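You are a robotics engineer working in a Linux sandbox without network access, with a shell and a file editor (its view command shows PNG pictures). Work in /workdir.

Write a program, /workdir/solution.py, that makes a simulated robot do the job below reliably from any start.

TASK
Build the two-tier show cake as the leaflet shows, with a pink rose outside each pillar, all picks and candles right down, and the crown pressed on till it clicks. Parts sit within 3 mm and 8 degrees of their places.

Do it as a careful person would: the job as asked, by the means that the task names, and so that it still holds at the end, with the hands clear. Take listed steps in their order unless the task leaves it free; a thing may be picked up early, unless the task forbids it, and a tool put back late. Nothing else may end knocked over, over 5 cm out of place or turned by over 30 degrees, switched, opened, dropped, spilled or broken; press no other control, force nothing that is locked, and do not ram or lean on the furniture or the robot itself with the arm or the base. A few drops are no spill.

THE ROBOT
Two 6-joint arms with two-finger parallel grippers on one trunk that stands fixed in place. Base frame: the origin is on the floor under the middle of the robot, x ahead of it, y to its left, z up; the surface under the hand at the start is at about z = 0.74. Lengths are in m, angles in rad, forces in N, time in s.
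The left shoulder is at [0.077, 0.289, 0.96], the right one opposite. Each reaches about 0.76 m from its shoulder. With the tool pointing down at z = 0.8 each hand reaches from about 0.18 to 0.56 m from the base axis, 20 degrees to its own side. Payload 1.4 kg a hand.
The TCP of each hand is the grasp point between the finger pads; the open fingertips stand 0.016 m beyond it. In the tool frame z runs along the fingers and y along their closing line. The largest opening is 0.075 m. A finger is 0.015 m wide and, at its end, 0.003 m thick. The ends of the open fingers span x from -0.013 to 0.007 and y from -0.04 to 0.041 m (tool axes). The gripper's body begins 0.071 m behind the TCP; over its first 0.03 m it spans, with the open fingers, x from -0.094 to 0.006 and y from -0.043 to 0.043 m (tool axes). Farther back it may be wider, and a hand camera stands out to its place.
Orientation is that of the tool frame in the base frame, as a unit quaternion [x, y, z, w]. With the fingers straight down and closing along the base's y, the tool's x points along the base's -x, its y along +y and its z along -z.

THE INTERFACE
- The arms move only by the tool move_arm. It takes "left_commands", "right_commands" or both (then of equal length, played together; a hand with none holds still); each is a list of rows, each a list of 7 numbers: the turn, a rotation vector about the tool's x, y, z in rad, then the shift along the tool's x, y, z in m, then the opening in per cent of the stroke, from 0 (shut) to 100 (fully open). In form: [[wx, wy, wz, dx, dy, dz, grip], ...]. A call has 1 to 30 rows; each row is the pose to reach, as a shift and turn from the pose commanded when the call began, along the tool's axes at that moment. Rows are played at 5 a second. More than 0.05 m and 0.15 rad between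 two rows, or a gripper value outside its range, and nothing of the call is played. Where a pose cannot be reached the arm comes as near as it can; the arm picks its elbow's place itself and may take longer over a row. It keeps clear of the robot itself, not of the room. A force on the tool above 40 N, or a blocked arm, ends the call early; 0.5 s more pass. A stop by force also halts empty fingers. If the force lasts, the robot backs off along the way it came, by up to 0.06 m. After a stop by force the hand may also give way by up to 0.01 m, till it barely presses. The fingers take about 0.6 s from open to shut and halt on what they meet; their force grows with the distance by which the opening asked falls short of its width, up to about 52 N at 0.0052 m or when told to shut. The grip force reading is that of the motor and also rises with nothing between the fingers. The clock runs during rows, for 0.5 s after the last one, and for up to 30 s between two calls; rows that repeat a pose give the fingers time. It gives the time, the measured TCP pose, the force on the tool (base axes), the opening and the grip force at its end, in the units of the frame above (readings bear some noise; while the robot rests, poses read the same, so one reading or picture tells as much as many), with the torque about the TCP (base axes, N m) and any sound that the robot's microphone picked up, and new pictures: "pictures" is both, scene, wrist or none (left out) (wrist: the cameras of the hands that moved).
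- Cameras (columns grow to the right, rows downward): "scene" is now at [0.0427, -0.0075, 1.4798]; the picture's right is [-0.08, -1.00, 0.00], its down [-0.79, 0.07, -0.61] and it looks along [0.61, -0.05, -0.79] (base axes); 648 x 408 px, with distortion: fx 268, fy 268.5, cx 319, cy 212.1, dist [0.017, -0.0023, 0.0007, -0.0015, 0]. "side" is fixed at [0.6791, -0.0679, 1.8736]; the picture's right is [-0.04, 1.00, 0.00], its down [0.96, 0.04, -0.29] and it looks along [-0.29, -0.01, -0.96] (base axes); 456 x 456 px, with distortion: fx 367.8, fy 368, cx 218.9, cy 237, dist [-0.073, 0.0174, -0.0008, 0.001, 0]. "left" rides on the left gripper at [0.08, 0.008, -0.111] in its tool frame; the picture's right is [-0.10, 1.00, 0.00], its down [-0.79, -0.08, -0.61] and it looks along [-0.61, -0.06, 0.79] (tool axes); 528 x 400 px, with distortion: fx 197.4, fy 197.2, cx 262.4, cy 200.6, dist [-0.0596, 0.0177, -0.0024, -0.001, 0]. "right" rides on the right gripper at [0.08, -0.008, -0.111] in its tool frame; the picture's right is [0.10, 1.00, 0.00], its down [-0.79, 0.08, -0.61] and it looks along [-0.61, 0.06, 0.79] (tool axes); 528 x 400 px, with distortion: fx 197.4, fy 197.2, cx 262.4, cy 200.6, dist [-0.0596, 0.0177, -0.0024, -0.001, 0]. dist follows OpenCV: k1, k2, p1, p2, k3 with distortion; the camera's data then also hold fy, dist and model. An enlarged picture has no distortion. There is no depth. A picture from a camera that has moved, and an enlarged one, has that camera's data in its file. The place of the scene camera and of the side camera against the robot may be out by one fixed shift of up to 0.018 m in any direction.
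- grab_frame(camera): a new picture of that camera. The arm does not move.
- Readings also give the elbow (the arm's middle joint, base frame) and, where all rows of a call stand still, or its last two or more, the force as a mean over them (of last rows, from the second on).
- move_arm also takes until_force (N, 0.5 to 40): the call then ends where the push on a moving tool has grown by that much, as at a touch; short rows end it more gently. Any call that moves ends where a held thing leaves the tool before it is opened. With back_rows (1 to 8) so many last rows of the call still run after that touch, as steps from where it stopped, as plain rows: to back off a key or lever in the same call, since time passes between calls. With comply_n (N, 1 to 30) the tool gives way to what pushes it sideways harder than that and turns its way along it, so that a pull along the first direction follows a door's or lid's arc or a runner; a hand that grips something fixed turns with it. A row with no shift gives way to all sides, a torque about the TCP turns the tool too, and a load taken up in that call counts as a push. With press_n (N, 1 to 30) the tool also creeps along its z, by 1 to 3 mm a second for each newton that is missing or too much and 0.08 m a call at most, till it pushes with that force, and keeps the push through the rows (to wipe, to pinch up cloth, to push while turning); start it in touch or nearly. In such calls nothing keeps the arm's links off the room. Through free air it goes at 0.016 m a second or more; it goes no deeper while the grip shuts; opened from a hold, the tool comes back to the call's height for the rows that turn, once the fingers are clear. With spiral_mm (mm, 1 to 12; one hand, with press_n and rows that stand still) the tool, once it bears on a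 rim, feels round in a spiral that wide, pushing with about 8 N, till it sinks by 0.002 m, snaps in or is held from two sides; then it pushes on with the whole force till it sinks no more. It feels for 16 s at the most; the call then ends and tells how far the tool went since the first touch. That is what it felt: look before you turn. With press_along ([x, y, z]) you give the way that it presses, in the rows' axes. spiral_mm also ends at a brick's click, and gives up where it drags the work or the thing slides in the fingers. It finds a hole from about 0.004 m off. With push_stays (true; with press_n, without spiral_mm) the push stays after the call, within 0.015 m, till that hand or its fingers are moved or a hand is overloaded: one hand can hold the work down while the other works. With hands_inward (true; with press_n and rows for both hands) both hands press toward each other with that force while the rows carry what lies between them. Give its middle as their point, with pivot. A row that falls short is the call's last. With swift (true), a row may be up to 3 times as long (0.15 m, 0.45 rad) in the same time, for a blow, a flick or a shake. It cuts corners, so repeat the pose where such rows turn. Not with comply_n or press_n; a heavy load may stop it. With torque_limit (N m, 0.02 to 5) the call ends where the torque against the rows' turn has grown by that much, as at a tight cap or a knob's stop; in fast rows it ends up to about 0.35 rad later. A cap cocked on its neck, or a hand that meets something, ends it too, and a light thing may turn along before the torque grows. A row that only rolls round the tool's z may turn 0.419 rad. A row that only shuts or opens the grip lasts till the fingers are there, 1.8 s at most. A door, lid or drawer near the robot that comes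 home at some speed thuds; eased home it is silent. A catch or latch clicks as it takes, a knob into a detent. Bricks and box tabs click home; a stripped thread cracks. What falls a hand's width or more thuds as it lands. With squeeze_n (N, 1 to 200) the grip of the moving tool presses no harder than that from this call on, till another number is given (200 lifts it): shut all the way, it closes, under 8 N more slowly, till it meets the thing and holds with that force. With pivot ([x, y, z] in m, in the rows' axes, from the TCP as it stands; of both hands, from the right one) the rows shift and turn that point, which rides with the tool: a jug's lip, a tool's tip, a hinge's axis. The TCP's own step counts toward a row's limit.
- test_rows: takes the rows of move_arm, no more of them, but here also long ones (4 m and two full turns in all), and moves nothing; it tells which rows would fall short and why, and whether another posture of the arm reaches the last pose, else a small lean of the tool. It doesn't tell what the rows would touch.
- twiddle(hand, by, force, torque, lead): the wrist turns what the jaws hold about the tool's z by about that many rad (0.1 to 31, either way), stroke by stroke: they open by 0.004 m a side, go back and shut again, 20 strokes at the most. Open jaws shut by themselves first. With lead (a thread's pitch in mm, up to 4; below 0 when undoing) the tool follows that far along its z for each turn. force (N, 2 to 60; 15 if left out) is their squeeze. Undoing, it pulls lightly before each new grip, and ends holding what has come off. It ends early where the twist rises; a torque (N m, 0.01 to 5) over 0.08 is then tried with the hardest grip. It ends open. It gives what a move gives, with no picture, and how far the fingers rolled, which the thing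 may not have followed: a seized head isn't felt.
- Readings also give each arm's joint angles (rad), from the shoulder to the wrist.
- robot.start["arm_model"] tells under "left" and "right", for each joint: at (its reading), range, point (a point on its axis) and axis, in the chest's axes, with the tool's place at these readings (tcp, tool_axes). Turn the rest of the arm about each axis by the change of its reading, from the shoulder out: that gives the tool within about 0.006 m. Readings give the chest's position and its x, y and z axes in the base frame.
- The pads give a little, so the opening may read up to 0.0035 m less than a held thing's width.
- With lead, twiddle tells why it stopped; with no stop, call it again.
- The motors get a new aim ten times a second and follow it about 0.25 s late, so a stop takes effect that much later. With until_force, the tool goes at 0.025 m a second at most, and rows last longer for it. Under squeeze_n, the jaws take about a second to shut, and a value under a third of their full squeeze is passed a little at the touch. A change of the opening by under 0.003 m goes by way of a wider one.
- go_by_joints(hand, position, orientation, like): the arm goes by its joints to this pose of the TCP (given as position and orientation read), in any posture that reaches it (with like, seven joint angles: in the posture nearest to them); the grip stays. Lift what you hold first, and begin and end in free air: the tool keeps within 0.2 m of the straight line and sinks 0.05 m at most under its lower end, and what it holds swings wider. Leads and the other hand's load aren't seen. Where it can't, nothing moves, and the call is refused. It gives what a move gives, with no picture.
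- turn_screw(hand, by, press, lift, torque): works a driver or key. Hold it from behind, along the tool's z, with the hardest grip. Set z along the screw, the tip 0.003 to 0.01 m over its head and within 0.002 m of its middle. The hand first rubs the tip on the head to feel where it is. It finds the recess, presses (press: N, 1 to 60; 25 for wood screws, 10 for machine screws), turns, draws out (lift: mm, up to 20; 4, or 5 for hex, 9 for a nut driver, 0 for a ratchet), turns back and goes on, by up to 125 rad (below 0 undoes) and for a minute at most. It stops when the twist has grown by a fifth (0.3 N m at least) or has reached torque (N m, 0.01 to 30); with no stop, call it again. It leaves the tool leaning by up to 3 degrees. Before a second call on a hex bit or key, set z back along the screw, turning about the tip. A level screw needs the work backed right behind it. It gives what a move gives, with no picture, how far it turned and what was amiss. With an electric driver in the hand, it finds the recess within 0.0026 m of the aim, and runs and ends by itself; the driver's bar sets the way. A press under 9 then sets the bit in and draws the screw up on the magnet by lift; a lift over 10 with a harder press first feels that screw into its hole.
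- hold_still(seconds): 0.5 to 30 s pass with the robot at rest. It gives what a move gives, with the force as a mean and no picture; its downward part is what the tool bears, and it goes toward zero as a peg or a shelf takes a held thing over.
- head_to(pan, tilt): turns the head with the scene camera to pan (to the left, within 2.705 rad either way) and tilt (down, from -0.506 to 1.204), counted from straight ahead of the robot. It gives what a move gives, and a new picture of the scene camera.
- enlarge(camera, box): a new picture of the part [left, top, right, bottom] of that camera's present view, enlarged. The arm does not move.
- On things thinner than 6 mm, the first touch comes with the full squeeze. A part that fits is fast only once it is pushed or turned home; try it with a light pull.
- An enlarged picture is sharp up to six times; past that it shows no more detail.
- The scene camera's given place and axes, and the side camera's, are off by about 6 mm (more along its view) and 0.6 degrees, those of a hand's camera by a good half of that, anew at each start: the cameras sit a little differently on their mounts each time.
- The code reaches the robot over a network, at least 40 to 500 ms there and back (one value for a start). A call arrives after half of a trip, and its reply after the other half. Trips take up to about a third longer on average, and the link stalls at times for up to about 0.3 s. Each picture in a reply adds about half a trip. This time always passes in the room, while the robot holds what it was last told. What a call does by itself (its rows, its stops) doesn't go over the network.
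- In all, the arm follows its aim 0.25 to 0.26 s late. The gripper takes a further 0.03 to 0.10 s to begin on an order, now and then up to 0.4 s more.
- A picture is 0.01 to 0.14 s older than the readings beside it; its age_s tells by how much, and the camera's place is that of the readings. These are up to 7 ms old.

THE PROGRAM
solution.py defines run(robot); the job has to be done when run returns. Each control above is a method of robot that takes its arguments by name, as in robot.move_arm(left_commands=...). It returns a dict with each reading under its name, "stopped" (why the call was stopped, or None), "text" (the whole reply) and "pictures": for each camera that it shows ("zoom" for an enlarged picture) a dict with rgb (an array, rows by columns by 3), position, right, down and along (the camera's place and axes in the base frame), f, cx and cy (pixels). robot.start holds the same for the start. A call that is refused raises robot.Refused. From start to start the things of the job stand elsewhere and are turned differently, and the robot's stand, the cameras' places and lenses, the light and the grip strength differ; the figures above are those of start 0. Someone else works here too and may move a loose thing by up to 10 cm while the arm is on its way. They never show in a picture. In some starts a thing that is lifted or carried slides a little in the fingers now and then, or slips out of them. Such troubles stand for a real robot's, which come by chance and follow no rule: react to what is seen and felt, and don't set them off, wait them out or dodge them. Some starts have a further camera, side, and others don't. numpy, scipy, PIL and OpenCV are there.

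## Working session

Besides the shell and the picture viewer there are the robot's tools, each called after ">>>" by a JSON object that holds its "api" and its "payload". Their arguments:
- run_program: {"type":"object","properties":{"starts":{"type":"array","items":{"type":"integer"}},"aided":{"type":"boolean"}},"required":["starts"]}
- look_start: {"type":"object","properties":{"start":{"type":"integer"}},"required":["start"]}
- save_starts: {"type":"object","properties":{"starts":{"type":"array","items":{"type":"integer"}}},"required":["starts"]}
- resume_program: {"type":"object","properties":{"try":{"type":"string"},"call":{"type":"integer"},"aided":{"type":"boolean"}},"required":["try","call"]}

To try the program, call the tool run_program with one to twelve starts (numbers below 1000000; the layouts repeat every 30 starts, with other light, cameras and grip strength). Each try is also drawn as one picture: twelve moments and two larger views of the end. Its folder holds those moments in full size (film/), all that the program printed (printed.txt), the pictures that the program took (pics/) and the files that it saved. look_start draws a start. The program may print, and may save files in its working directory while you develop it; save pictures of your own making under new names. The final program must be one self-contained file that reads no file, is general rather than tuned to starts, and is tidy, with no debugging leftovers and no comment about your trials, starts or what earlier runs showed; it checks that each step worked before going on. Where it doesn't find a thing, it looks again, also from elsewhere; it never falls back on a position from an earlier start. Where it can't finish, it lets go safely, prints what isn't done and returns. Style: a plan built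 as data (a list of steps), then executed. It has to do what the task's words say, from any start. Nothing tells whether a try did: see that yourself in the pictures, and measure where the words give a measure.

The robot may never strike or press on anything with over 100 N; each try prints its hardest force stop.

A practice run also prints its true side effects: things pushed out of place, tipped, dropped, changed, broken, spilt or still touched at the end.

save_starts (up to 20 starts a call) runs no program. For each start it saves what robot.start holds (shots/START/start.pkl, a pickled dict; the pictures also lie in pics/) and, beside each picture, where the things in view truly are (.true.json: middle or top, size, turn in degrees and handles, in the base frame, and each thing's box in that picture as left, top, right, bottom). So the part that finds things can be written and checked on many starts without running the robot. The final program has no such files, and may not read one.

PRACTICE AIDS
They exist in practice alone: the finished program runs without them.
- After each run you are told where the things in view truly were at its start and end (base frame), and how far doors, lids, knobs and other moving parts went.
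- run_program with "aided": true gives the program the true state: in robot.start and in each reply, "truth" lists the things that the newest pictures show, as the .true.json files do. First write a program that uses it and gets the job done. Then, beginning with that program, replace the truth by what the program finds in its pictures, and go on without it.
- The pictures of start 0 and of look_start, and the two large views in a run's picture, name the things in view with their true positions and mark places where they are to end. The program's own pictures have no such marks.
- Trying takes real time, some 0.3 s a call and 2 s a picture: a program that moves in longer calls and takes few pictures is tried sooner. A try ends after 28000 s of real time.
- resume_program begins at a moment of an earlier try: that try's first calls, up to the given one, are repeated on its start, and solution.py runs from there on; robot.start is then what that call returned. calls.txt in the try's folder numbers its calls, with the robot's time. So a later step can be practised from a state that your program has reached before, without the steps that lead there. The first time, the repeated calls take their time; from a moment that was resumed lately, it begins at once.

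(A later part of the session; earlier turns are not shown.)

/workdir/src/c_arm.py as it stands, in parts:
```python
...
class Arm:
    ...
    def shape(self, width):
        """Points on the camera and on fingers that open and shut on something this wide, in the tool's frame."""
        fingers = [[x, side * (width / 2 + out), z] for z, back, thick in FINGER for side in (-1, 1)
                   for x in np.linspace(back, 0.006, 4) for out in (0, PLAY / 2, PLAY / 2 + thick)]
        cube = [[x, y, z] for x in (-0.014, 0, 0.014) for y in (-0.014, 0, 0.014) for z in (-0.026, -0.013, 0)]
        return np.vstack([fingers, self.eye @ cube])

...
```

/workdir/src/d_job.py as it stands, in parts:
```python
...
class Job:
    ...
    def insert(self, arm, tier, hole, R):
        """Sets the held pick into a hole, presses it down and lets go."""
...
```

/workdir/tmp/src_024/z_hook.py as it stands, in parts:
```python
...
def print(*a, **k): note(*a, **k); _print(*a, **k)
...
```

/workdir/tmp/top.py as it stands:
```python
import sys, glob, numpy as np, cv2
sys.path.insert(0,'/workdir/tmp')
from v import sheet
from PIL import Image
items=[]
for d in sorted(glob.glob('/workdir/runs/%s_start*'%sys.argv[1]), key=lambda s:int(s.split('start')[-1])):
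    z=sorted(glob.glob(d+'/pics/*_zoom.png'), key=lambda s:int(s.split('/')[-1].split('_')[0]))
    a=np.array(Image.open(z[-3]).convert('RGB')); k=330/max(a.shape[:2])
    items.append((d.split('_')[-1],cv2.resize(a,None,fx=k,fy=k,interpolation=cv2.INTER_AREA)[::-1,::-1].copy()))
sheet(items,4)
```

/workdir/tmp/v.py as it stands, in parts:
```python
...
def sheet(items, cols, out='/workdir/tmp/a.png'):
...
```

View /workdir/tmp/a.png

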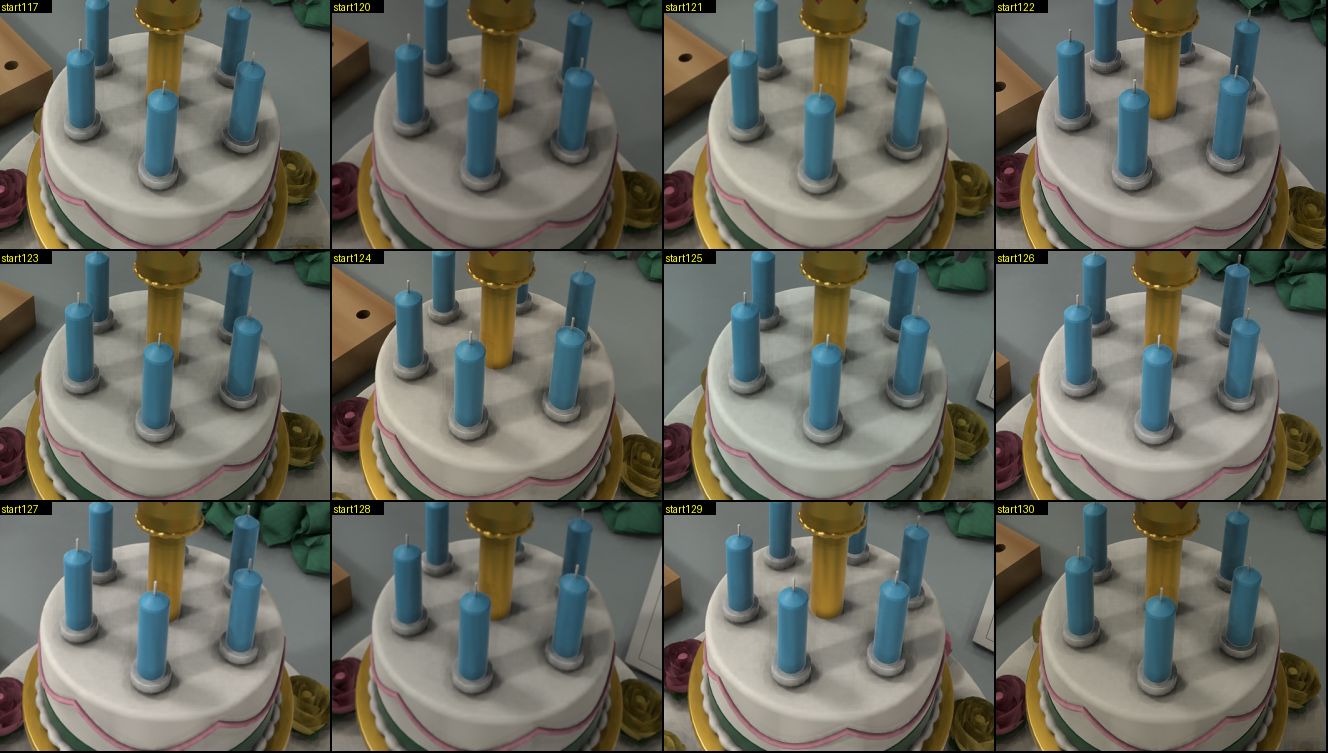

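>>> {"api": "run_program", "payload": {"starts": [131,132,133,134,135,136,137,138,139,140,141,142]}}

```text
start 131: the program ran to its end; ended at 931 s after 686 calls; force stops 0; side effects: none; picture: runs/042_start131/film.png
truly, at the start (base frame, m): lower cake tier middle [0.474, 0.007, 0.773], turned -83.0 degrees; pink sugar rose middle [0.366, 0.332, 0.774], turned -95.0 degrees; yellow sugar rose middle [0.361, 0.274, 0.774], turned -95.0 degrees; yellow sugar rose middle [0.356, 0.216, 0.774], turned -95.0 degrees; pink sugar rose middle [0.424, 0.327, 0.774], turned -95.0 degrees; yellow sugar rose middle [0.419, 0.269, 0.774], turned -95.0 degrees; yellow sugar rose middle [0.414, 0.211, 0.774], turned -95.0 degrees; pink sugar rose middle [0.481, 0.322, 0.774], turned -95.0 degrees; yellow sugar rose middle [0.476, 0.264, 0.774], turned -95.0 degrees; yellow sugar rose middle [0.471, 0.206, 0.774], turned -95.0 degrees; cake pillar middle [0.539, 0.317, 0.785], turned -95.0 degrees; cake pillar middle [0.534, 0.259, 0.785], turned -95.0 degrees; cake pillar middle [0.529, 0.201, 0.785], turned -95.0 degrees; upper cake tier middle [0.528, -0.295, 0.804], turned -78.0 degrees; blue cake candle middle [0.359, -0.263, 0.778], turned -78.0 degrees; blue cake candle middle [0.368, -0.306, 0.778], turned -78.0 degrees
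truly, at the end (base frame, m): lower cake tier middle [0.474, 0.007, 0.773], turned -83.0 degrees; pink sugar rose middle [0.423, 0.074, 0.804], turned -134.0 degrees; yellow sugar rose middle [0.392, 0.025, 0.804], turned -129.0 degrees; yellow sugar rose middle [0.479, 0.092, 0.804], turned -105.0 degrees; pink sugar rose middle [0.442, -0.072, 0.804], turned 157.0 degrees; yellow sugar rose middle [0.399, -0.032, 0.804], turned -104.0 degrees; yellow sugar rose middle [0.532, 0.07, 0.804], turned -87.0 degrees; pink sugar rose middle [0.559, 0.018, 0.804], turned -87.0 degrees; yellow sugar rose middle [0.5, -0.074, 0.804], turned -140.0 degrees; yellow sugar rose middle [0.546, -0.038, 0.804], turned -147.0 degrees; cake pillar middle [0.516, 0.012, 0.815], turned -160.0 degrees; cake pillar middle [0.449, 0.041, 0.815], turned -94.0 degrees; cake pillar middle [0.458, -0.032, 0.815], turned -103.0 degrees; upper cake tier middle [0.476, 0.007, 0.9], turned -83.0 degrees; blue cake candle middle [0.444, -0.017, 0.91], turned -47.0 degrees; blue cake candle middle [0.439, 0.023, 0.91], turned -36.0 degrees
The cake is built.

start 132: the program ran to its end; ended at 1068 s after 698 calls; force stops 0; side effects: none; picture: runs/042_start132/film.png
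truly, at the start (base frame, m): lower cake tier middle [0.513, -0.002, 0.773], turned -78.0 degrees; pink sugar rose middle [0.373, 0.308, 0.774], turned -90.0 degrees; yellow sugar rose middle [0.373, 0.25, 0.774], turned -90.0 degrees; yellow sugar rose middle [0.373, 0.192, 0.774], turned -90.0 degrees; pink sugar rose middle [0.431, 0.308, 0.774], turned -90.0 degrees; yellow sugar rose middle [0.431, 0.25, 0.774], turned -90.0 degrees; yellow sugar rose middle [0.431, 0.192, 0.774], turned -90.0 degrees; pink sugar rose middle [0.489, 0.308, 0.774], turned -90.0 degrees; yellow sugar rose middle [0.489, 0.25, 0.774], turned -90.0 degrees; yellow sugar rose middle [0.489, 0.192, 0.774], turned -90.0 degrees; cake pillar middle [0.547, 0.308, 0.785], turned -90.0 degrees; cake pillar middle [0.547, 0.25, 0.785], turned -90.0 degrees; cake pillar middle [0.547, 0.192, 0.785], turned -90.0 degrees; upper cake tier middle [0.49, -0.314, 0.804], turned -90.0 degrees; blue cake candle middle [0.331, -0.248, 0.778], turned -90.0 degrees; blue cake candle middle [0.331, -0.292, 0.778], turned -90.0 degrees
truly, at the end (base frame, m): lower cake tier middle [0.513, -0.002, 0.773], turned -78.0 degrees; pink sugar rose middle [0.457, 0.061, 0.804], turned -122.0 degrees; yellow sugar rose middle [0.587, -0.042, 0.804], turned -95.0 degrees; yellow sugar rose middle [0.544, -0.081, 0.804], turned -142.0 degrees; pink sugar rose middle [0.486, -0.083, 0.804], turned -126.0 degrees; yellow sugar rose middle [0.429, 0.01, 0.804], turned -120.0 degrees; yellow sugar rose middle [0.511, 0.083, 0.804], turned -100.0 degrees; pink sugar rose middle [0.596, 0.015, 0.804], turned -89.0 degrees; yellow sugar rose middle [0.441, -0.047, 0.804], turned -105.0 degrees; yellow sugar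 rose middle [0.566, 0.065, 0.804], turned -82.0 degrees; cake pillar middle [0.485, 0.03, 0.815], turned -104.0 degrees; cake pillar middle [0.5, -0.041, 0.815], turned -102.0 degrees; cake pillar middle [0.554, 0.007, 0.815], turned -91.0 degrees; upper cake tier middle [0.514, -0.001, 0.9], turned -78.0 degrees; blue cake candle middle [0.544, 0.025, 0.91], turned -66.0 degrees; blue cake candle middle [0.485, -0.027, 0.91], turned -59.0 degrees
The cake is built.

start 133: the program ran to its end; ended at 1252 s after 760 calls; force stops 0; side effects: none; picture: runs/042_start133/film.png
truly, at the start (base frame, m): lower cake tier middle [0.51, 0.012, 0.773], turned -86.0 degrees; pink sugar rose middle [0.363, 0.336, 0.774], turned -90.0 degrees; yellow sugar rose middle [0.363, 0.278, 0.774], turned -90.0 degrees; yellow sugar rose middle [0.363, 0.22, 0.774], turned -90.0 degrees; pink sugar rose middle [0.421, 0.337, 0.774], turned -90.0 degrees; yellow sugar rose middle [0.421, 0.279, 0.774], turned -90.0 degrees; yellow sugar rose middle [0.421, 0.221, 0.774], turned -90.0 degrees; pink sugar rose middle [0.479, 0.337, 0.774], turned -90.0 degrees; yellow sugar rose middle [0.479, 0.279, 0.774], turned -90.0 degrees; yellow sugar rose middle [0.479, 0.221, 0.774], turned -90.0 degrees; cake pillar middle [0.537, 0.337, 0.785], turned -90.0 degrees; cake pillar middle [0.537, 0.279, 0.785], turned -90.0 degrees; cake pillar middle [0.537, 0.221, 0.785], turned -90.0 degrees; upper cake tier middle [0.527, -0.351, 0.804], turned -106.0 degrees; blue cake candle middle [0.392, -0.244, 0.778], turned -106.0 degrees; blue cake candle middle [0.38, -0.286, 0.778], turned -106.0 degrees
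truly, at the end (base frame, m): lower cake tier middle [0.51, 0.012, 0.773], turned -86.0 degrees; pink sugar rose middle [0.463, 0.082, 0.804], turned -127.0 degrees; yellow sugar rose middle [0.579, -0.038, 0.804], turned -110.0 degrees; yellow sugar rose middle [0.531, -0.071, 0.804], turned -105.0 degrees; pink sugar rose middle [0.473, -0.065, 0.804], turned 162.0 degrees; yellow sugar rose middle [0.429, 0.035, 0.804], turned -122.0 degrees; yellow sugar rose middle [0.433, -0.023, 0.804], turned -118.0 degrees; pink sugar rose middle [0.595, 0.017, 0.804], turned -83.0 degrees; yellow sugar rose middle [0.52, 0.096, 0.804], turned -77.0 degrees; yellow sugar rose middle [0.571, 0.07, 0.804], turned -83.0 degrees; cake pillar middle [0.492, -0.026, 0.815], turned -102.0 degrees; cake pillar middle [0.487, 0.047, 0.815], turned -99.0 degrees; cake pillar middle [0.553, 0.015, 0.815], turned -92.0 degrees; upper cake tier middle [0.511, 0.012, 0.9], turned -86.0 degrees; blue cake candle middle [0.545, 0.034, 0.91], turned -94.0 degrees; blue cake candle middle [0.515, -0.027, 0.91], turned -77.0 degrees
The cake is built.

start 134: the program ran to its end; ended at 972 s after 672 calls; force stops 0; side effects: none; picture: runs/042_start134/film.png
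truly, at the start (base frame, m): lower cake tier middle [0.488, -0.006, 0.773], turned -98.0 degrees; pink sugar rose middle [0.359, 0.308, 0.774], turned -86.0 degrees; yellow sugar rose middle [0.363, 0.251, 0.774], turned -86.0 degrees; yellow sugar rose middle [0.368, 0.193, 0.774], turned -86.0 degrees; pink sugar rose middle [0.417, 0.313, 0.774], turned -86.0 degrees; yellow sugar rose middle [0.421, 0.255, 0.774], turned -86.0 degrees; yellow sugar rose middle [0.425, 0.197, 0.774], turned -86.0 degrees; pink sugar rose middle [0.475, 0.317, 0.774], turned -86.0 degrees; yellow sugar rose middle [0.479, 0.259, 0.774], turned -86.0 degrees; yellow sugar rose middle [0.483, 0.201, 0.774], turned -86.0 degrees; cake pillar middle [0.533, 0.321, 0.785], turned -86.0 degrees; cake pillar middle [0.537, 0.263, 0.785], turned -86.0 degrees; cake pillar middle [0.541, 0.205, 0.785], turned -86.0 degrees; upper cake tier middle [0.49, -0.296, 0.804], turned -97.0 degrees; blue cake candle middle [0.34, -0.21, 0.778], turned -97.0 degrees; blue cake candle middle [0.335, -0.254, 0.778], turned -97.0 degrees
truly, at the end (base frame, m): lower cake tier middle [0.488, -0.006, 0.773], turned -98.0 degrees; pink sugar rose middle [0.456, 0.073, 0.804], turned -118.0 degrees; yellow sugar rose middle [0.413, 0.033, 0.804], turned -114.0 degrees; yellow sugar rose middle [0.405, -0.024, 0.804], turned -110.0 degrees; pink sugar rose middle [0.435, -0.074, 0.804], turned -142.0 degrees; yellow sugar rose middle [0.514, 0.075, 0.804], turned -85.0 degrees; yellow sugar rose middle [0.56, 0.039, 0.804], turned -88.0 degrees; pink sugar rose middle [0.572, -0.017, 0.804], turned -100.0 degrees; yellow sugar rose middle [0.492, -0.091, 0.804], turned -93.0 degrees; yellow sugar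 rose middle [0.545, -0.069, 0.804], turned -159.0 degrees; cake pillar middle [0.472, 0.033, 0.815], turned -103.0 degrees; cake pillar middle [0.462, -0.039, 0.815], turned -101.0 degrees; cake pillar middle [0.53, -0.011, 0.815], turned -99.0 degrees; upper cake tier middle [0.489, -0.005, 0.9], turned -98.0 degrees; blue cake candle middle [0.458, 0.02, 0.91], turned -75.0 degrees; blue cake candle middle [0.483, -0.044, 0.91], turned -73.0 degrees
The cake is built.

start 135: the program ran to its end; ended at 974 s after 707 calls; force stops 0; side effects: none; picture: runs/042_start135/film.png
truly, at the start (base frame, m): lower cake tier middle [0.507, -0.03, 0.773], turned -91.0 degrees; pink sugar rose middle [0.344, 0.309, 0.774], turned -77.0 degrees; yellow sugar rose middle [0.357, 0.253, 0.774], turned -77.0 degrees; yellow sugar rose middle [0.37, 0.196, 0.774], turned -77.0 degrees; pink sugar rose middle [0.4, 0.322, 0.774], turned -77.0 degrees; yellow sugar rose middle [0.413, 0.266, 0.774], turned -77.0 degrees; yellow sugar rose middle [0.426, 0.209, 0.774], turned -77.0 degrees; pink sugar rose middle [0.457, 0.335, 0.774], turned -77.0 degrees; yellow sugar rose middle [0.47, 0.279, 0.774], turned -77.0 degrees; yellow sugar rose middle [0.483, 0.222, 0.774], turned -77.0 degrees; cake pillar middle [0.513, 0.348, 0.785], turned -77.0 degrees; cake pillar middle [0.526, 0.292, 0.785], turned -77.0 degrees; cake pillar middle [0.539, 0.235, 0.785], turned -77.0 degrees; upper cake tier middle [0.495, -0.29, 0.804], turned -92.0 degrees; blue cake candle middle [0.339, -0.217, 0.778], turned -92.0 degrees; blue cake candle middle [0.337, -0.261, 0.778], turned -92.0 degrees
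truly, at the end (base frame, m): lower cake tier middle [0.507, -0.03, 0.773], turned -91.0 degrees; pink sugar rose middle [0.466, 0.043, 0.804], turned -111.0 degrees; yellow sugar rose middle [0.571, -0.085, 0.804], turned -100.0 degrees; yellow sugar rose middle [0.521, -0.115, 0.804], turned -87.0 degrees; pink sugar rose middle [0.464, -0.104, 0.804], turned -96.0 degrees; yellow sugar rose middle [0.428, -0.001, 0.804], turned -112.0 degrees; yellow sugar rose middle [0.427, -0.059, 0.804], turned -108.0 degrees; pink sugar rose middle [0.592, -0.031, 0.804], turned -98.0 degrees; yellow sugar rose middle [0.523, 0.053, 0.804], turned -92.0 degrees; yellow sugar rose middle [0.573, 0.023, 0.804], turned -95.0 degrees; cake pillar middle [0.487, 0.006, 0.815], turned -100.0 degrees; cake pillar middle [0.486, -0.066, 0.815], turned -102.0 degrees; cake pillar middle [0.55, -0.031, 0.815], turned -92.0 degrees; upper cake tier middle [0.509, -0.03, 0.9], turned -91.0 degrees; blue cake candle middle [0.543, -0.011, 0.91], turned -82.0 degrees; blue cake candle middle [0.508, -0.07, 0.91], turned -72.0 degrees
The cake is built.

start 136: the program ran to its end; ended at 944 s after 718 calls; force stops 0; side effects: none; picture: runs/042_start136/film.png
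truly, at the start (base frame, m): lower cake tier middle [0.487, -0.007, 0.773], turned -97.0 degrees; pink sugar rose middle [0.352, 0.316, 0.774], turned -88.0 degrees; yellow sugar rose middle [0.354, 0.258, 0.774], turned -88.0 degrees; yellow sugar rose middle [0.356, 0.2, 0.774], turned -88.0 degrees; pink sugar rose middle [0.41, 0.318, 0.774], turned -88.0 degrees; yellow sugar rose middle [0.412, 0.26, 0.774], turned -88.0 degrees; yellow sugar rose middle [0.414, 0.202, 0.774], turned -88.0 degrees; pink sugar rose middle [0.468, 0.32, 0.774], turned -88.0 degrees; yellow sugar rose middle [0.47, 0.262, 0.774], turned -88.0 degrees; yellow sugar rose middle [0.472, 0.204, 0.774], turned -88.0 degrees; cake pillar middle [0.526, 0.322, 0.785], turned -88.0 degrees; cake pillar middle [0.528, 0.264, 0.785], turned -88.0 degrees; cake pillar middle [0.53, 0.206, 0.785], turned -88.0 degrees; upper cake tier middle [0.514, -0.331, 0.804], turned -100.0 degrees; blue cake candle middle [0.369, -0.238, 0.778], turned -100.0 degrees; blue cake candle middle [0.361, -0.281, 0.778], turned -100.0 degrees
truly, at the end (base frame, m): lower cake tier middle [0.487, -0.007, 0.773], turned -97.0 degrees; pink sugar rose middle [0.454, 0.071, 0.804], turned -122.0 degrees; yellow sugar rose middle [0.411, 0.031, 0.804], turned -118.0 degrees; yellow sugar rose middle [0.404, -0.027, 0.804], turned -114.0 degrees; pink sugar rose middle [0.436, -0.075, 0.804], turned -143.0 degrees; yellow sugar rose middle [0.512, 0.074, 0.804], turned -89.0 degrees; yellow sugar rose middle [0.558, 0.039, 0.804], turned -90.0 degrees; pink sugar rose middle [0.571, -0.017, 0.804], turned -103.0 degrees; yellow sugar rose middle [0.492, -0.092, 0.804], turned -105.0 degrees; yellow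 sugar rose middle [0.545, -0.069, 0.804], turned -163.0 degrees; cake pillar middle [0.471, 0.032, 0.815], turned -105.0 degrees; cake pillar middle [0.462, -0.041, 0.815], turned -104.0 degrees; cake pillar middle [0.529, -0.012, 0.815], turned -90.0 degrees; upper cake tier middle [0.488, -0.007, 0.9], turned -97.0 degrees; blue cake candle middle [0.483, -0.046, 0.91], turned -81.0 degrees; blue cake candle middle [0.451, -0.022, 0.91], turned -68.0 degrees
The cake is built.

start 137: the program ran to its end; ended at 1264 s after 721 calls; force stops 0; side effects: none; picture: runs/042_start137/film.png
truly, at the start (base frame, m): lower cake tier middle [0.524, -0.028, 0.773], turned -89.0 degrees; pink sugar rose middle [0.365, 0.322, 0.774], turned -93.0 degrees; yellow sugar rose middle [0.362, 0.264, 0.774], turned -93.0 degrees; yellow sugar rose middle [0.359, 0.206, 0.774], turned -93.0 degrees; pink sugar rose middle [0.423, 0.319, 0.774], turned -93.0 degrees; yellow sugar rose middle [0.42, 0.261, 0.774], turned -93.0 degrees; yellow sugar rose middle [0.417, 0.203, 0.774], turned -93.0 degrees; pink sugar rose middle [0.481, 0.316, 0.774], turned -93.0 degrees; yellow sugar rose middle [0.478, 0.258, 0.774], turned -93.0 degrees; yellow sugar rose middle [0.475, 0.2, 0.774], turned -93.0 degrees; cake pillar middle [0.539, 0.313, 0.785], turned -93.0 degrees; cake pillar middle [0.536, 0.255, 0.785], turned -93.0 degrees; cake pillar middle [0.533, 0.197, 0.785], turned -93.0 degrees; upper cake tier middle [0.512, -0.294, 0.804], turned -69.0 degrees; blue cake candle middle [0.34, -0.288, 0.778], turned -69.0 degrees; blue cake candle middle [0.355, -0.33, 0.778], turned -69.0 degrees
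truly, at the end (base frame, m): lower cake tier middle [0.447, 0.001, 0.773], turned -88.0 degrees; pink sugar rose middle [0.402, 0.072, 0.804], turned -132.0 degrees; yellow sugar rose middle [0.367, 0.026, 0.804], turned -127.0 degrees; yellow sugar rose middle [0.459, 0.085, 0.804], turned -104.0 degrees; pink sugar rose middle [0.407, -0.075, 0.804], turned 157.0 degrees; yellow sugar rose middle [0.369, -0.032, 0.804], turned -103.0 degrees; yellow sugar rose middle [0.51, 0.058, 0.804], turned -87.0 degrees; pink sugar rose middle [0.532, 0.004, 0.804], turned -166.0 degrees; yellow sugar rose middle [0.465, -0.083, 0.804], turned -130.0 degrees; yellow sugar rose middle [0.515, -0.052, 0.804], turned -91.0 degrees; cake pillar middle [0.428, -0.036, 0.815], turned -157.0 degrees; cake pillar middle [0.425, 0.036, 0.815], turned -104.0 degrees; cake pillar middle [0.489, 0.003, 0.815], turned -99.0 degrees; upper cake tier middle [0.448, 0.002, 0.9], turned -88.0 degrees; blue cake candle middle [0.481, 0.023, 0.91], turned -4.0 degrees; blue cake candle middle [0.414, -0.019, 0.91], turned -24.0 degrees
The cake is built.

start 138: the program ran to its end; ended at 1052 s after 718 calls; force stops 0; side effects: none; picture: runs/042_start138/film.png
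truly, at the start (base frame, m): lower cake tier middle [0.484, -0.009, 0.773], turned -85.0 degrees; pink sugar rose middle [0.373, 0.308, 0.774], turned -90.0 degrees; yellow sugar rose middle [0.373, 0.25, 0.774], turned -90.0 degrees; yellow sugar rose middle [0.373, 0.192, 0.774], turned -90.0 degrees; pink sugar rose middle [0.431, 0.308, 0.774], turned -90.0 degrees; yellow sugar rose middle [0.431, 0.25, 0.774], turned -90.0 degrees; yellow sugar rose middle [0.431, 0.192, 0.774], turned -90.0 degrees; pink sugar rose middle [0.489, 0.308, 0.774], turned -90.0 degrees; yellow sugar rose middle [0.489, 0.25, 0.774], turned -90.0 degrees; yellow sugar rose middle [0.489, 0.192, 0.774], turned -90.0 degrees; cake pillar middle [0.547, 0.308, 0.785], turned -90.0 degrees; cake pillar middle [0.547, 0.25, 0.785], turned -90.0 degrees; cake pillar middle [0.547, 0.192, 0.785], turned -90.0 degrees; upper cake tier middle [0.504, -0.314, 0.804], turned -94.0 degrees; blue cake candle middle [0.349, -0.238, 0.778], turned -94.0 degrees; blue cake candle middle [0.346, -0.281, 0.778], turned -94.0 degrees
truly, at the end (base frame, m): lower cake tier middle [0.412, 0.031, 0.773], turned -84.0 degrees; pink sugar rose middle [0.362, 0.1, 0.804], turned -126.0 degrees; yellow sugar rose middle [0.33, 0.051, 0.804], turned -123.0 degrees; yellow sugar rose middle [0.418, 0.116, 0.804], turned -99.0 degrees; pink sugar rose middle [0.378, -0.047, 0.804], turned -138.0 degrees; yellow sugar rose middle [0.336, -0.007, 0.804], turned -110.0 degrees; yellow sugar rose middle [0.471, 0.092, 0.804], turned -82.0 degrees; pink sugar rose middle [0.497, 0.04, 0.804], turned -91.0 degrees; yellow sugar rose middle [0.436, -0.051, 0.804], turned -136.0 degrees; yellow sugar rose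 middle [0.483, -0.016, 0.804], turned -83.0 degrees; cake pillar middle [0.388, 0.065, 0.815], turned -97.0 degrees; cake pillar middle [0.396, -0.007, 0.815], turned -106.0 degrees; cake pillar middle [0.454, 0.036, 0.815], turned -92.0 degrees; upper cake tier middle [0.413, 0.032, 0.9], turned -84.0 degrees; blue cake candle middle [0.377, 0.049, 0.91], turned -57.0 degrees; blue cake candle middle [0.418, -0.007, 0.91], turned -58.0 degrees
The cake is built.

start 139: the program ran to its end; ended at 1131 s after 743 calls; force stops 0; side effects: none; picture: runs/042_start139/film.png
truly, at the start (base frame, m): lower cake tier middle [0.523, -0.005, 0.773], turned -93.0 degrees; pink sugar rose middle [0.365, 0.312, 0.774], turned -88.0 degrees; yellow sugar rose middle [0.368, 0.254, 0.774], turned -88.0 degrees; yellow sugar rose middle [0.37, 0.196, 0.774], turned -88.0 degrees; pink sugar rose middle [0.423, 0.314, 0.774], turned -88.0 degrees; yellow sugar rose middle [0.426, 0.256, 0.774], turned -88.0 degrees; yellow sugar rose middle [0.428, 0.198, 0.774], turned -88.0 degrees; pink sugar rose middle [0.481, 0.317, 0.774], turned -88.0 degrees; yellow sugar rose middle [0.484, 0.259, 0.774], turned -88.0 degrees; yellow sugar rose middle [0.486, 0.201, 0.774], turned -88.0 degrees; cake pillar middle [0.539, 0.319, 0.785], turned -88.0 degrees; cake pillar middle [0.542, 0.261, 0.785], turned -88.0 degrees; cake pillar middle [0.544, 0.203, 0.785], turned -88.0 degrees; upper cake tier middle [0.484, -0.313, 0.804], turned -106.0 degrees; blue cake candle middle [0.349, -0.205, 0.778], turned -106.0 degrees; blue cake candle middle [0.337, -0.247, 0.778], turned -106.0 degrees
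truly, at the end (base frame, m): lower cake tier middle [0.523, -0.005, 0.773], turned -93.0 degrees; pink sugar rose middle [0.486, 0.07, 0.804], turned -117.0 degrees; yellow sugar rose middle [0.446, 0.028, 0.804], turned -114.0 degrees; yellow sugar rose middle [0.585, -0.064, 0.804], turned -100.0 degrees; pink sugar rose middle [0.477, -0.076, 0.804], turned -83.0 degrees; yellow sugar rose middle [0.442, -0.03, 0.804], turned -102.0 degrees; yellow sugar rose middle [0.534, -0.09, 0.804], turned -116.0 degrees; pink sugar rose middle [0.608, -0.01, 0.804], turned -109.0 degrees; yellow sugar rose middle [0.544, 0.078, 0.804], turned -87.0 degrees; yellow sugar rose middle [0.592, 0.045, 0.804], turned -101.0 degrees; cake pillar middle [0.505, 0.033, 0.815], turned -102.0 degrees; cake pillar middle [0.501, -0.04, 0.815], turned -102.0 degrees; cake pillar middle [0.566, -0.007, 0.815], turned -88.0 degrees; upper cake tier middle [0.525, -0.004, 0.9], turned -93.0 degrees; blue cake candle middle [0.561, 0.014, 0.91], turned -94.0 degrees; blue cake candle middle [0.523, -0.044, 0.91], turned -88.0 degrees
The cake is built.

start 140: the program ran to its end; ended at 1013 s after 756 calls; force stops 0; side effects: none; picture: runs/042_start140/film.png
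truly, at the start (base frame, m): lower cake tier middle [0.516, -0.01, 0.773], turned -82.0 degrees; pink sugar rose middle [0.36, 0.314, 0.774], turned -91.0 degrees; yellow sugar rose middle [0.359, 0.256, 0.774], turned -91.0 degrees; yellow sugar rose middle [0.357, 0.198, 0.774], turned -91.0 degrees; pink sugar rose middle [0.418, 0.312, 0.774], turned -91.0 degrees; yellow sugar rose middle [0.417, 0.254, 0.774], turned -91.0 degrees; yellow sugar rose middle [0.415, 0.196, 0.774], turned -91.0 degrees; pink sugar rose middle [0.476, 0.311, 0.774], turned -91.0 degrees; yellow sugar rose middle [0.475, 0.253, 0.774], turned -91.0 degrees; yellow sugar rose middle [0.473, 0.195, 0.774], turned -91.0 degrees; cake pillar middle [0.534, 0.31, 0.785], turned -91.0 degrees; cake pillar middle [0.533, 0.252, 0.785], turned -91.0 degrees; cake pillar middle [0.531, 0.194, 0.785], turned -91.0 degrees; upper cake tier middle [0.524, -0.303, 0.804], turned -92.0 degrees; blue cake candle middle [0.367, -0.233, 0.778], turned -92.0 degrees; blue cake candle middle [0.366, -0.277, 0.778], turned -92.0 degrees
truly, at the end (base frame, m): lower cake tier middle [0.516, -0.01, 0.773], turned -82.0 degrees; pink sugar rose middle [0.465, 0.057, 0.804], turned -125.0 degrees; yellow sugar rose middle [0.588, -0.055, 0.804], turned -108.0 degrees; yellow sugar rose middle [0.543, -0.091, 0.804], turned -102.0 degrees; pink sugar rose middle [0.484, -0.088, 0.804], turned -67.0 degrees; yellow sugar rose middle [0.434, 0.008, 0.804], turned -121.0 degrees; yellow sugar rose middle [0.52, 0.075, 0.804], turned -101.0 degrees; pink sugar rose middle [0.601, 0.002, 0.804], turned -97.0 degrees; yellow sugar rose middle [0.442, -0.049, 0.804], turned -98.0 degrees; yellow sugar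 rose middle [0.574, 0.053, 0.804], turned -80.0 degrees; cake pillar middle [0.501, -0.048, 0.815], turned -101.0 degrees; cake pillar middle [0.491, 0.024, 0.815], turned -98.0 degrees; cake pillar middle [0.559, -0.004, 0.815], turned -94.0 degrees; upper cake tier middle [0.518, -0.009, 0.9], turned -82.0 degrees; blue cake candle middle [0.549, 0.015, 0.91], turned -79.0 degrees; blue cake candle middle [0.481, 0.006, 0.91], turned -61.0 degrees
The cake is built.

start 141: the program ran to its end; ended at 949 s after 708 calls; force stops 0; side effects: none; picture: runs/042_start141/film.png
truly, at the start (base frame, m): lower cake tier middle [0.468, 0.005, 0.773], turned -94.0 degrees; pink sugar rose middle [0.369, 0.34, 0.774], turned -88.0 degrees; yellow sugar rose middle [0.371, 0.282, 0.774], turned -88.0 degrees; yellow sugar rose middle [0.372, 0.224, 0.774], turned -88.0 degrees; pink sugar rose middle [0.427, 0.342, 0.774], turned -88.0 degrees; yellow sugar rose middle [0.429, 0.284, 0.774], turned -88.0 degrees; yellow sugar rose middle [0.43, 0.226, 0.774], turned -88.0 degrees; pink sugar rose middle [0.485, 0.344, 0.774], turned -88.0 degrees; yellow sugar rose middle [0.487, 0.286, 0.774], turned -88.0 degrees; yellow sugar rose middle [0.488, 0.228, 0.774], turned -88.0 degrees; cake pillar middle [0.543, 0.345, 0.785], turned -88.0 degrees; cake pillar middle [0.545, 0.287, 0.785], turned -88.0 degrees; cake pillar middle [0.546, 0.229, 0.785], turned -88.0 degrees; upper cake tier middle [0.541, -0.338, 0.804], turned -110.0 degrees; blue cake candle middle [0.413, -0.223, 0.778], turned -110.0 degrees; blue cake candle middle [0.398, -0.264, 0.778], turned -110.0 degrees
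truly, at the end (base frame, m): lower cake tier middle [0.469, 0.005, 0.773], turned -94.0 degrees; pink sugar rose middle [0.432, 0.081, 0.804], turned -128.0 degrees; yellow sugar rose middle [0.391, 0.039, 0.804], turned -124.0 degrees; yellow sugar rose middle [0.387, -0.019, 0.804], turned -120.0 degrees; pink sugar rose middle [0.421, -0.066, 0.804], turned 149.0 degrees; yellow sugar rose middle [0.49, 0.087, 0.804], turned -82.0 degrees; yellow sugar rose middle [0.538, 0.055, 0.804], turned -86.0 degrees; pink sugar rose middle [0.553, -0.002, 0.804], turned -156.0 degrees; yellow sugar rose middle [0.478, -0.08, 0.804], turned -130.0 degrees; yellow sugar rose middle [0.53, -0.055, 0.804], turned -156.0 degrees; cake pillar middle [0.446, -0.03, 0.815], turned -105.0 degrees; cake pillar middle [0.451, 0.043, 0.815], turned -102.0 degrees; cake pillar middle [0.511, 0.002, 0.815], turned -94.0 degrees; upper cake tier middle [0.47, 0.006, 0.9], turned -94.0 degrees; blue cake candle middle [0.437, 0.028, 0.91], turned -80.0 degrees; blue cake candle middle [0.467, -0.034, 0.91], turned -82.0 degrees
The cake is built.

start 142: the program ran to its end; ended at 1138 s after 695 calls; force stops 0; side effects: none; picture: runs/042_start142/film.png
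truly, at the start (base frame, m): lower cake tier middle [0.473, -0.003, 0.773], turned -102.0 degrees; pink sugar rose middle [0.361, 0.348, 0.774], turned -90.0 degrees; yellow sugar rose middle [0.361, 0.29, 0.774], turned -90.0 degrees; yellow sugar rose middle [0.361, 0.232, 0.774], turned -90.0 degrees; pink sugar rose middle [0.419, 0.348, 0.774], turned -90.0 degrees; yellow sugar rose middle [0.419, 0.29, 0.774], turned -90.0 degrees; yellow sugar rose middle [0.419, 0.232, 0.774], turned -90.0 degrees; pink sugar rose middle [0.477, 0.348, 0.774], turned -90.0 degrees; yellow sugar rose middle [0.477, 0.29, 0.774], turned -90.0 degrees; yellow sugar rose middle [0.477, 0.232, 0.774], turned -90.0 degrees; cake pillar middle [0.535, 0.348, 0.785], turned -90.0 degrees; cake pillar middle [0.535, 0.29, 0.785], turned -90.0 degrees; cake pillar middle [0.535, 0.232, 0.785], turned -90.0 degrees; upper cake tier middle [0.493, -0.304, 0.804], turned -101.0 degrees; blue cake candle middle [0.35, -0.208, 0.778], turned -101.0 degrees; blue cake candle middle [0.341, -0.251, 0.778], turned -101.0 degrees
truly, at the end (base frame, m): lower cake tier middle [0.515, -0.043, 0.773], turned -103.0 degrees; pink sugar rose middle [0.49, 0.038, 0.804], turned -131.0 degrees; yellow sugar rose middle [0.444, 0.003, 0.804], turned -126.0 degrees; yellow sugar rose middle [0.566, -0.111, 0.804], turned -119.0 degrees; pink sugar rose middle [0.457, -0.105, 0.804], turned -74.0 degrees; yellow sugar rose middle [0.431, -0.054, 0.804], turned -102.0 degrees; yellow sugar rose middle [0.511, -0.128, 0.804], turned -124.0 degrees; pink sugar rose middle [0.597, -0.062, 0.804], turned -100.0 degrees; yellow sugar rose middle [0.549, 0.034, 0.804], turned -97.0 degrees; yellow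 sugar rose middle [0.591, -0.005, 0.804], turned -110.0 degrees; cake pillar middle [0.487, -0.074, 0.815], turned -167.0 degrees; cake pillar middle [0.503, -0.003, 0.815], turned -94.0 degrees; cake pillar middle [0.556, -0.053, 0.815], turned -98.0 degrees; upper cake tier middle [0.516, -0.043, 0.9], turned -103.0 degrees; blue cake candle middle [0.507, -0.081, 0.91], turned -93.0 degrees; blue cake candle middle [0.478, -0.054, 0.91], turned -82.0 degrees
The cake is built.
```

```bash
cd /workdir && python tmp/top.py 042 && cp tmp/a.png tmp/b.png && python - <<'EOF'
import sys, glob, numpy as np, cv2, json
sys.path.insert(0,'/workdir/tmp')
from v import sheet
from PIL import Image
items=[]
for s in (137,138,142):
    d='runs/042_start%d'%s
    print(s,[l.split()[0]+'@'+l.split()[1] for l in open(d+'/calls.txt') if 'head_to' in l])
    for p in sorted(glob.glob(d+'/film/*.png'))[:6]:
        a=np.array(Image.open(p).convert('RGB')); h,w=a.shape[:2]
        a=a[int(h*.2):int(h*.8),int(w*.25):int(w*.75)]; k=230/a.shape[1]
        items.append(('%d %s'%(s,p.split('_')[-1][:-4]),cv2.resize(a,None,fx=k,fy=k,interpolation=cv2.INTER_AREA)))
sheet(items,6)
EOF
```

```text
137 ['3@8.5', '5@11.0', '15@31.2', '54@96.9', '93@161.2', '95@164.1', '508@866.5']
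138 ['3@8.1', '5@9.8', '15@26.5', '54@80.3', '93@133.8', '95@135.9', '496@703.0']
142 ['3@8.7', '5@10.5', '15@27.6', '54@85.1', '93@142.8', '95@145.2', '474@772.1']
```

View /workdir/tmp/a.png

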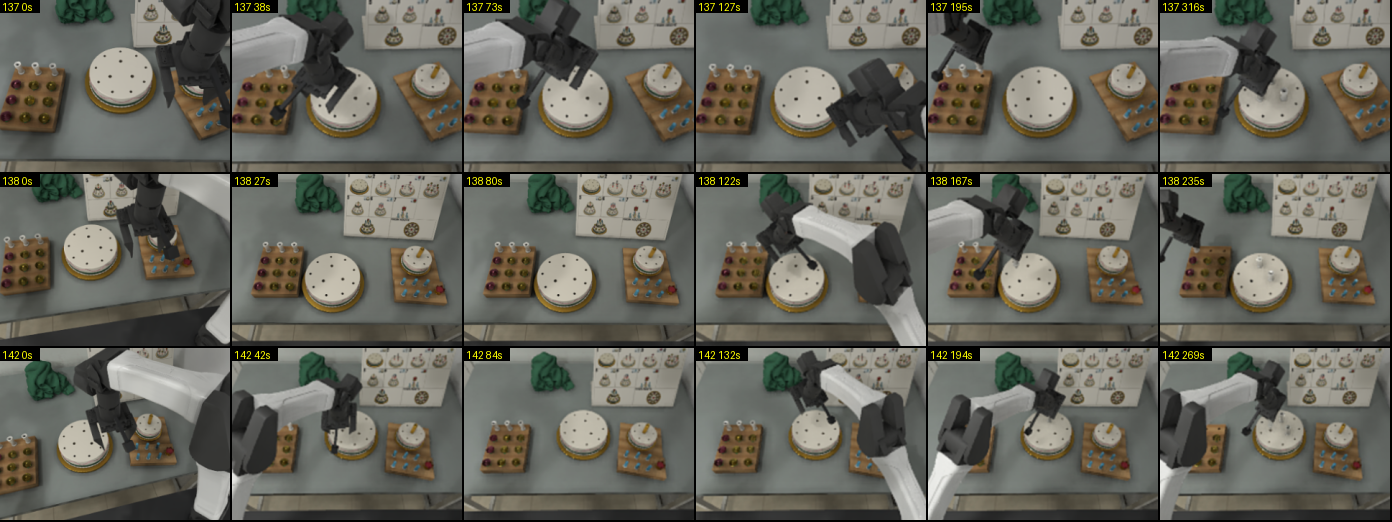

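View /workdir/tmp/b.png

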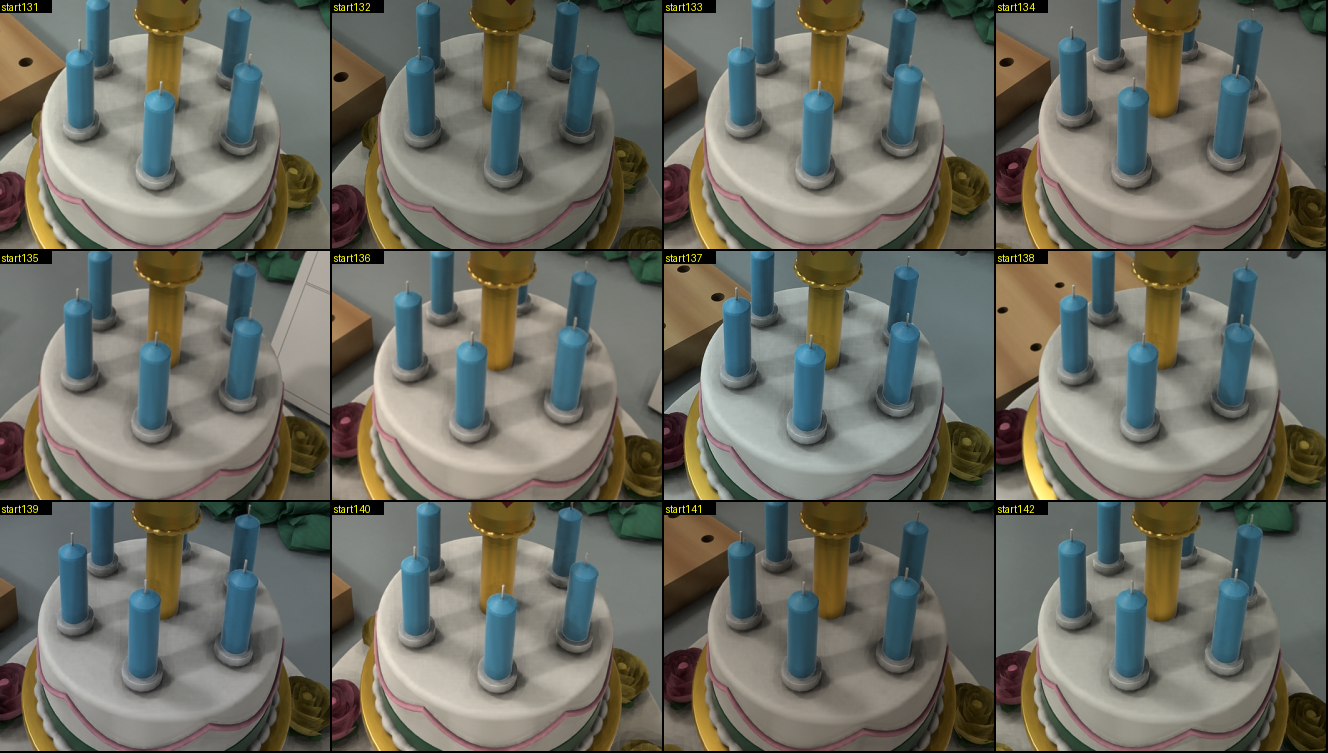

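```bash
cd /workdir && md5sum solution.py runs/041_start117/solution.py runs/042_start142/solution.py && python -m py_compile solution.py && grep -nE "^(import|from) " solution.py && grep -ciE "open\(|pickle|truth|debug|trial|start [0-9]" solution.py; cat runs/04[12]_start*/printed.txt | sort | uniq -c
```

```text
9033b89b172571534e488149bc43862e  solution.py
9033b89b172571534e488149bc43862e  runs/041_start117/solution.py
9033b89b172571534e488149bc43862e  runs/042_start142/solution.py
7:from dataclasses import dataclass, field, replace
9:import cv2
10:import numpy as np
11:from scipy.optimize import least_squares
12:from scipy.spatial.transform import Rotation
0
     24 The cake is built.
      1 Trouble: stopped in row 7 (right hand): the held thing left the tool; the commanded pose is now the measured one
```

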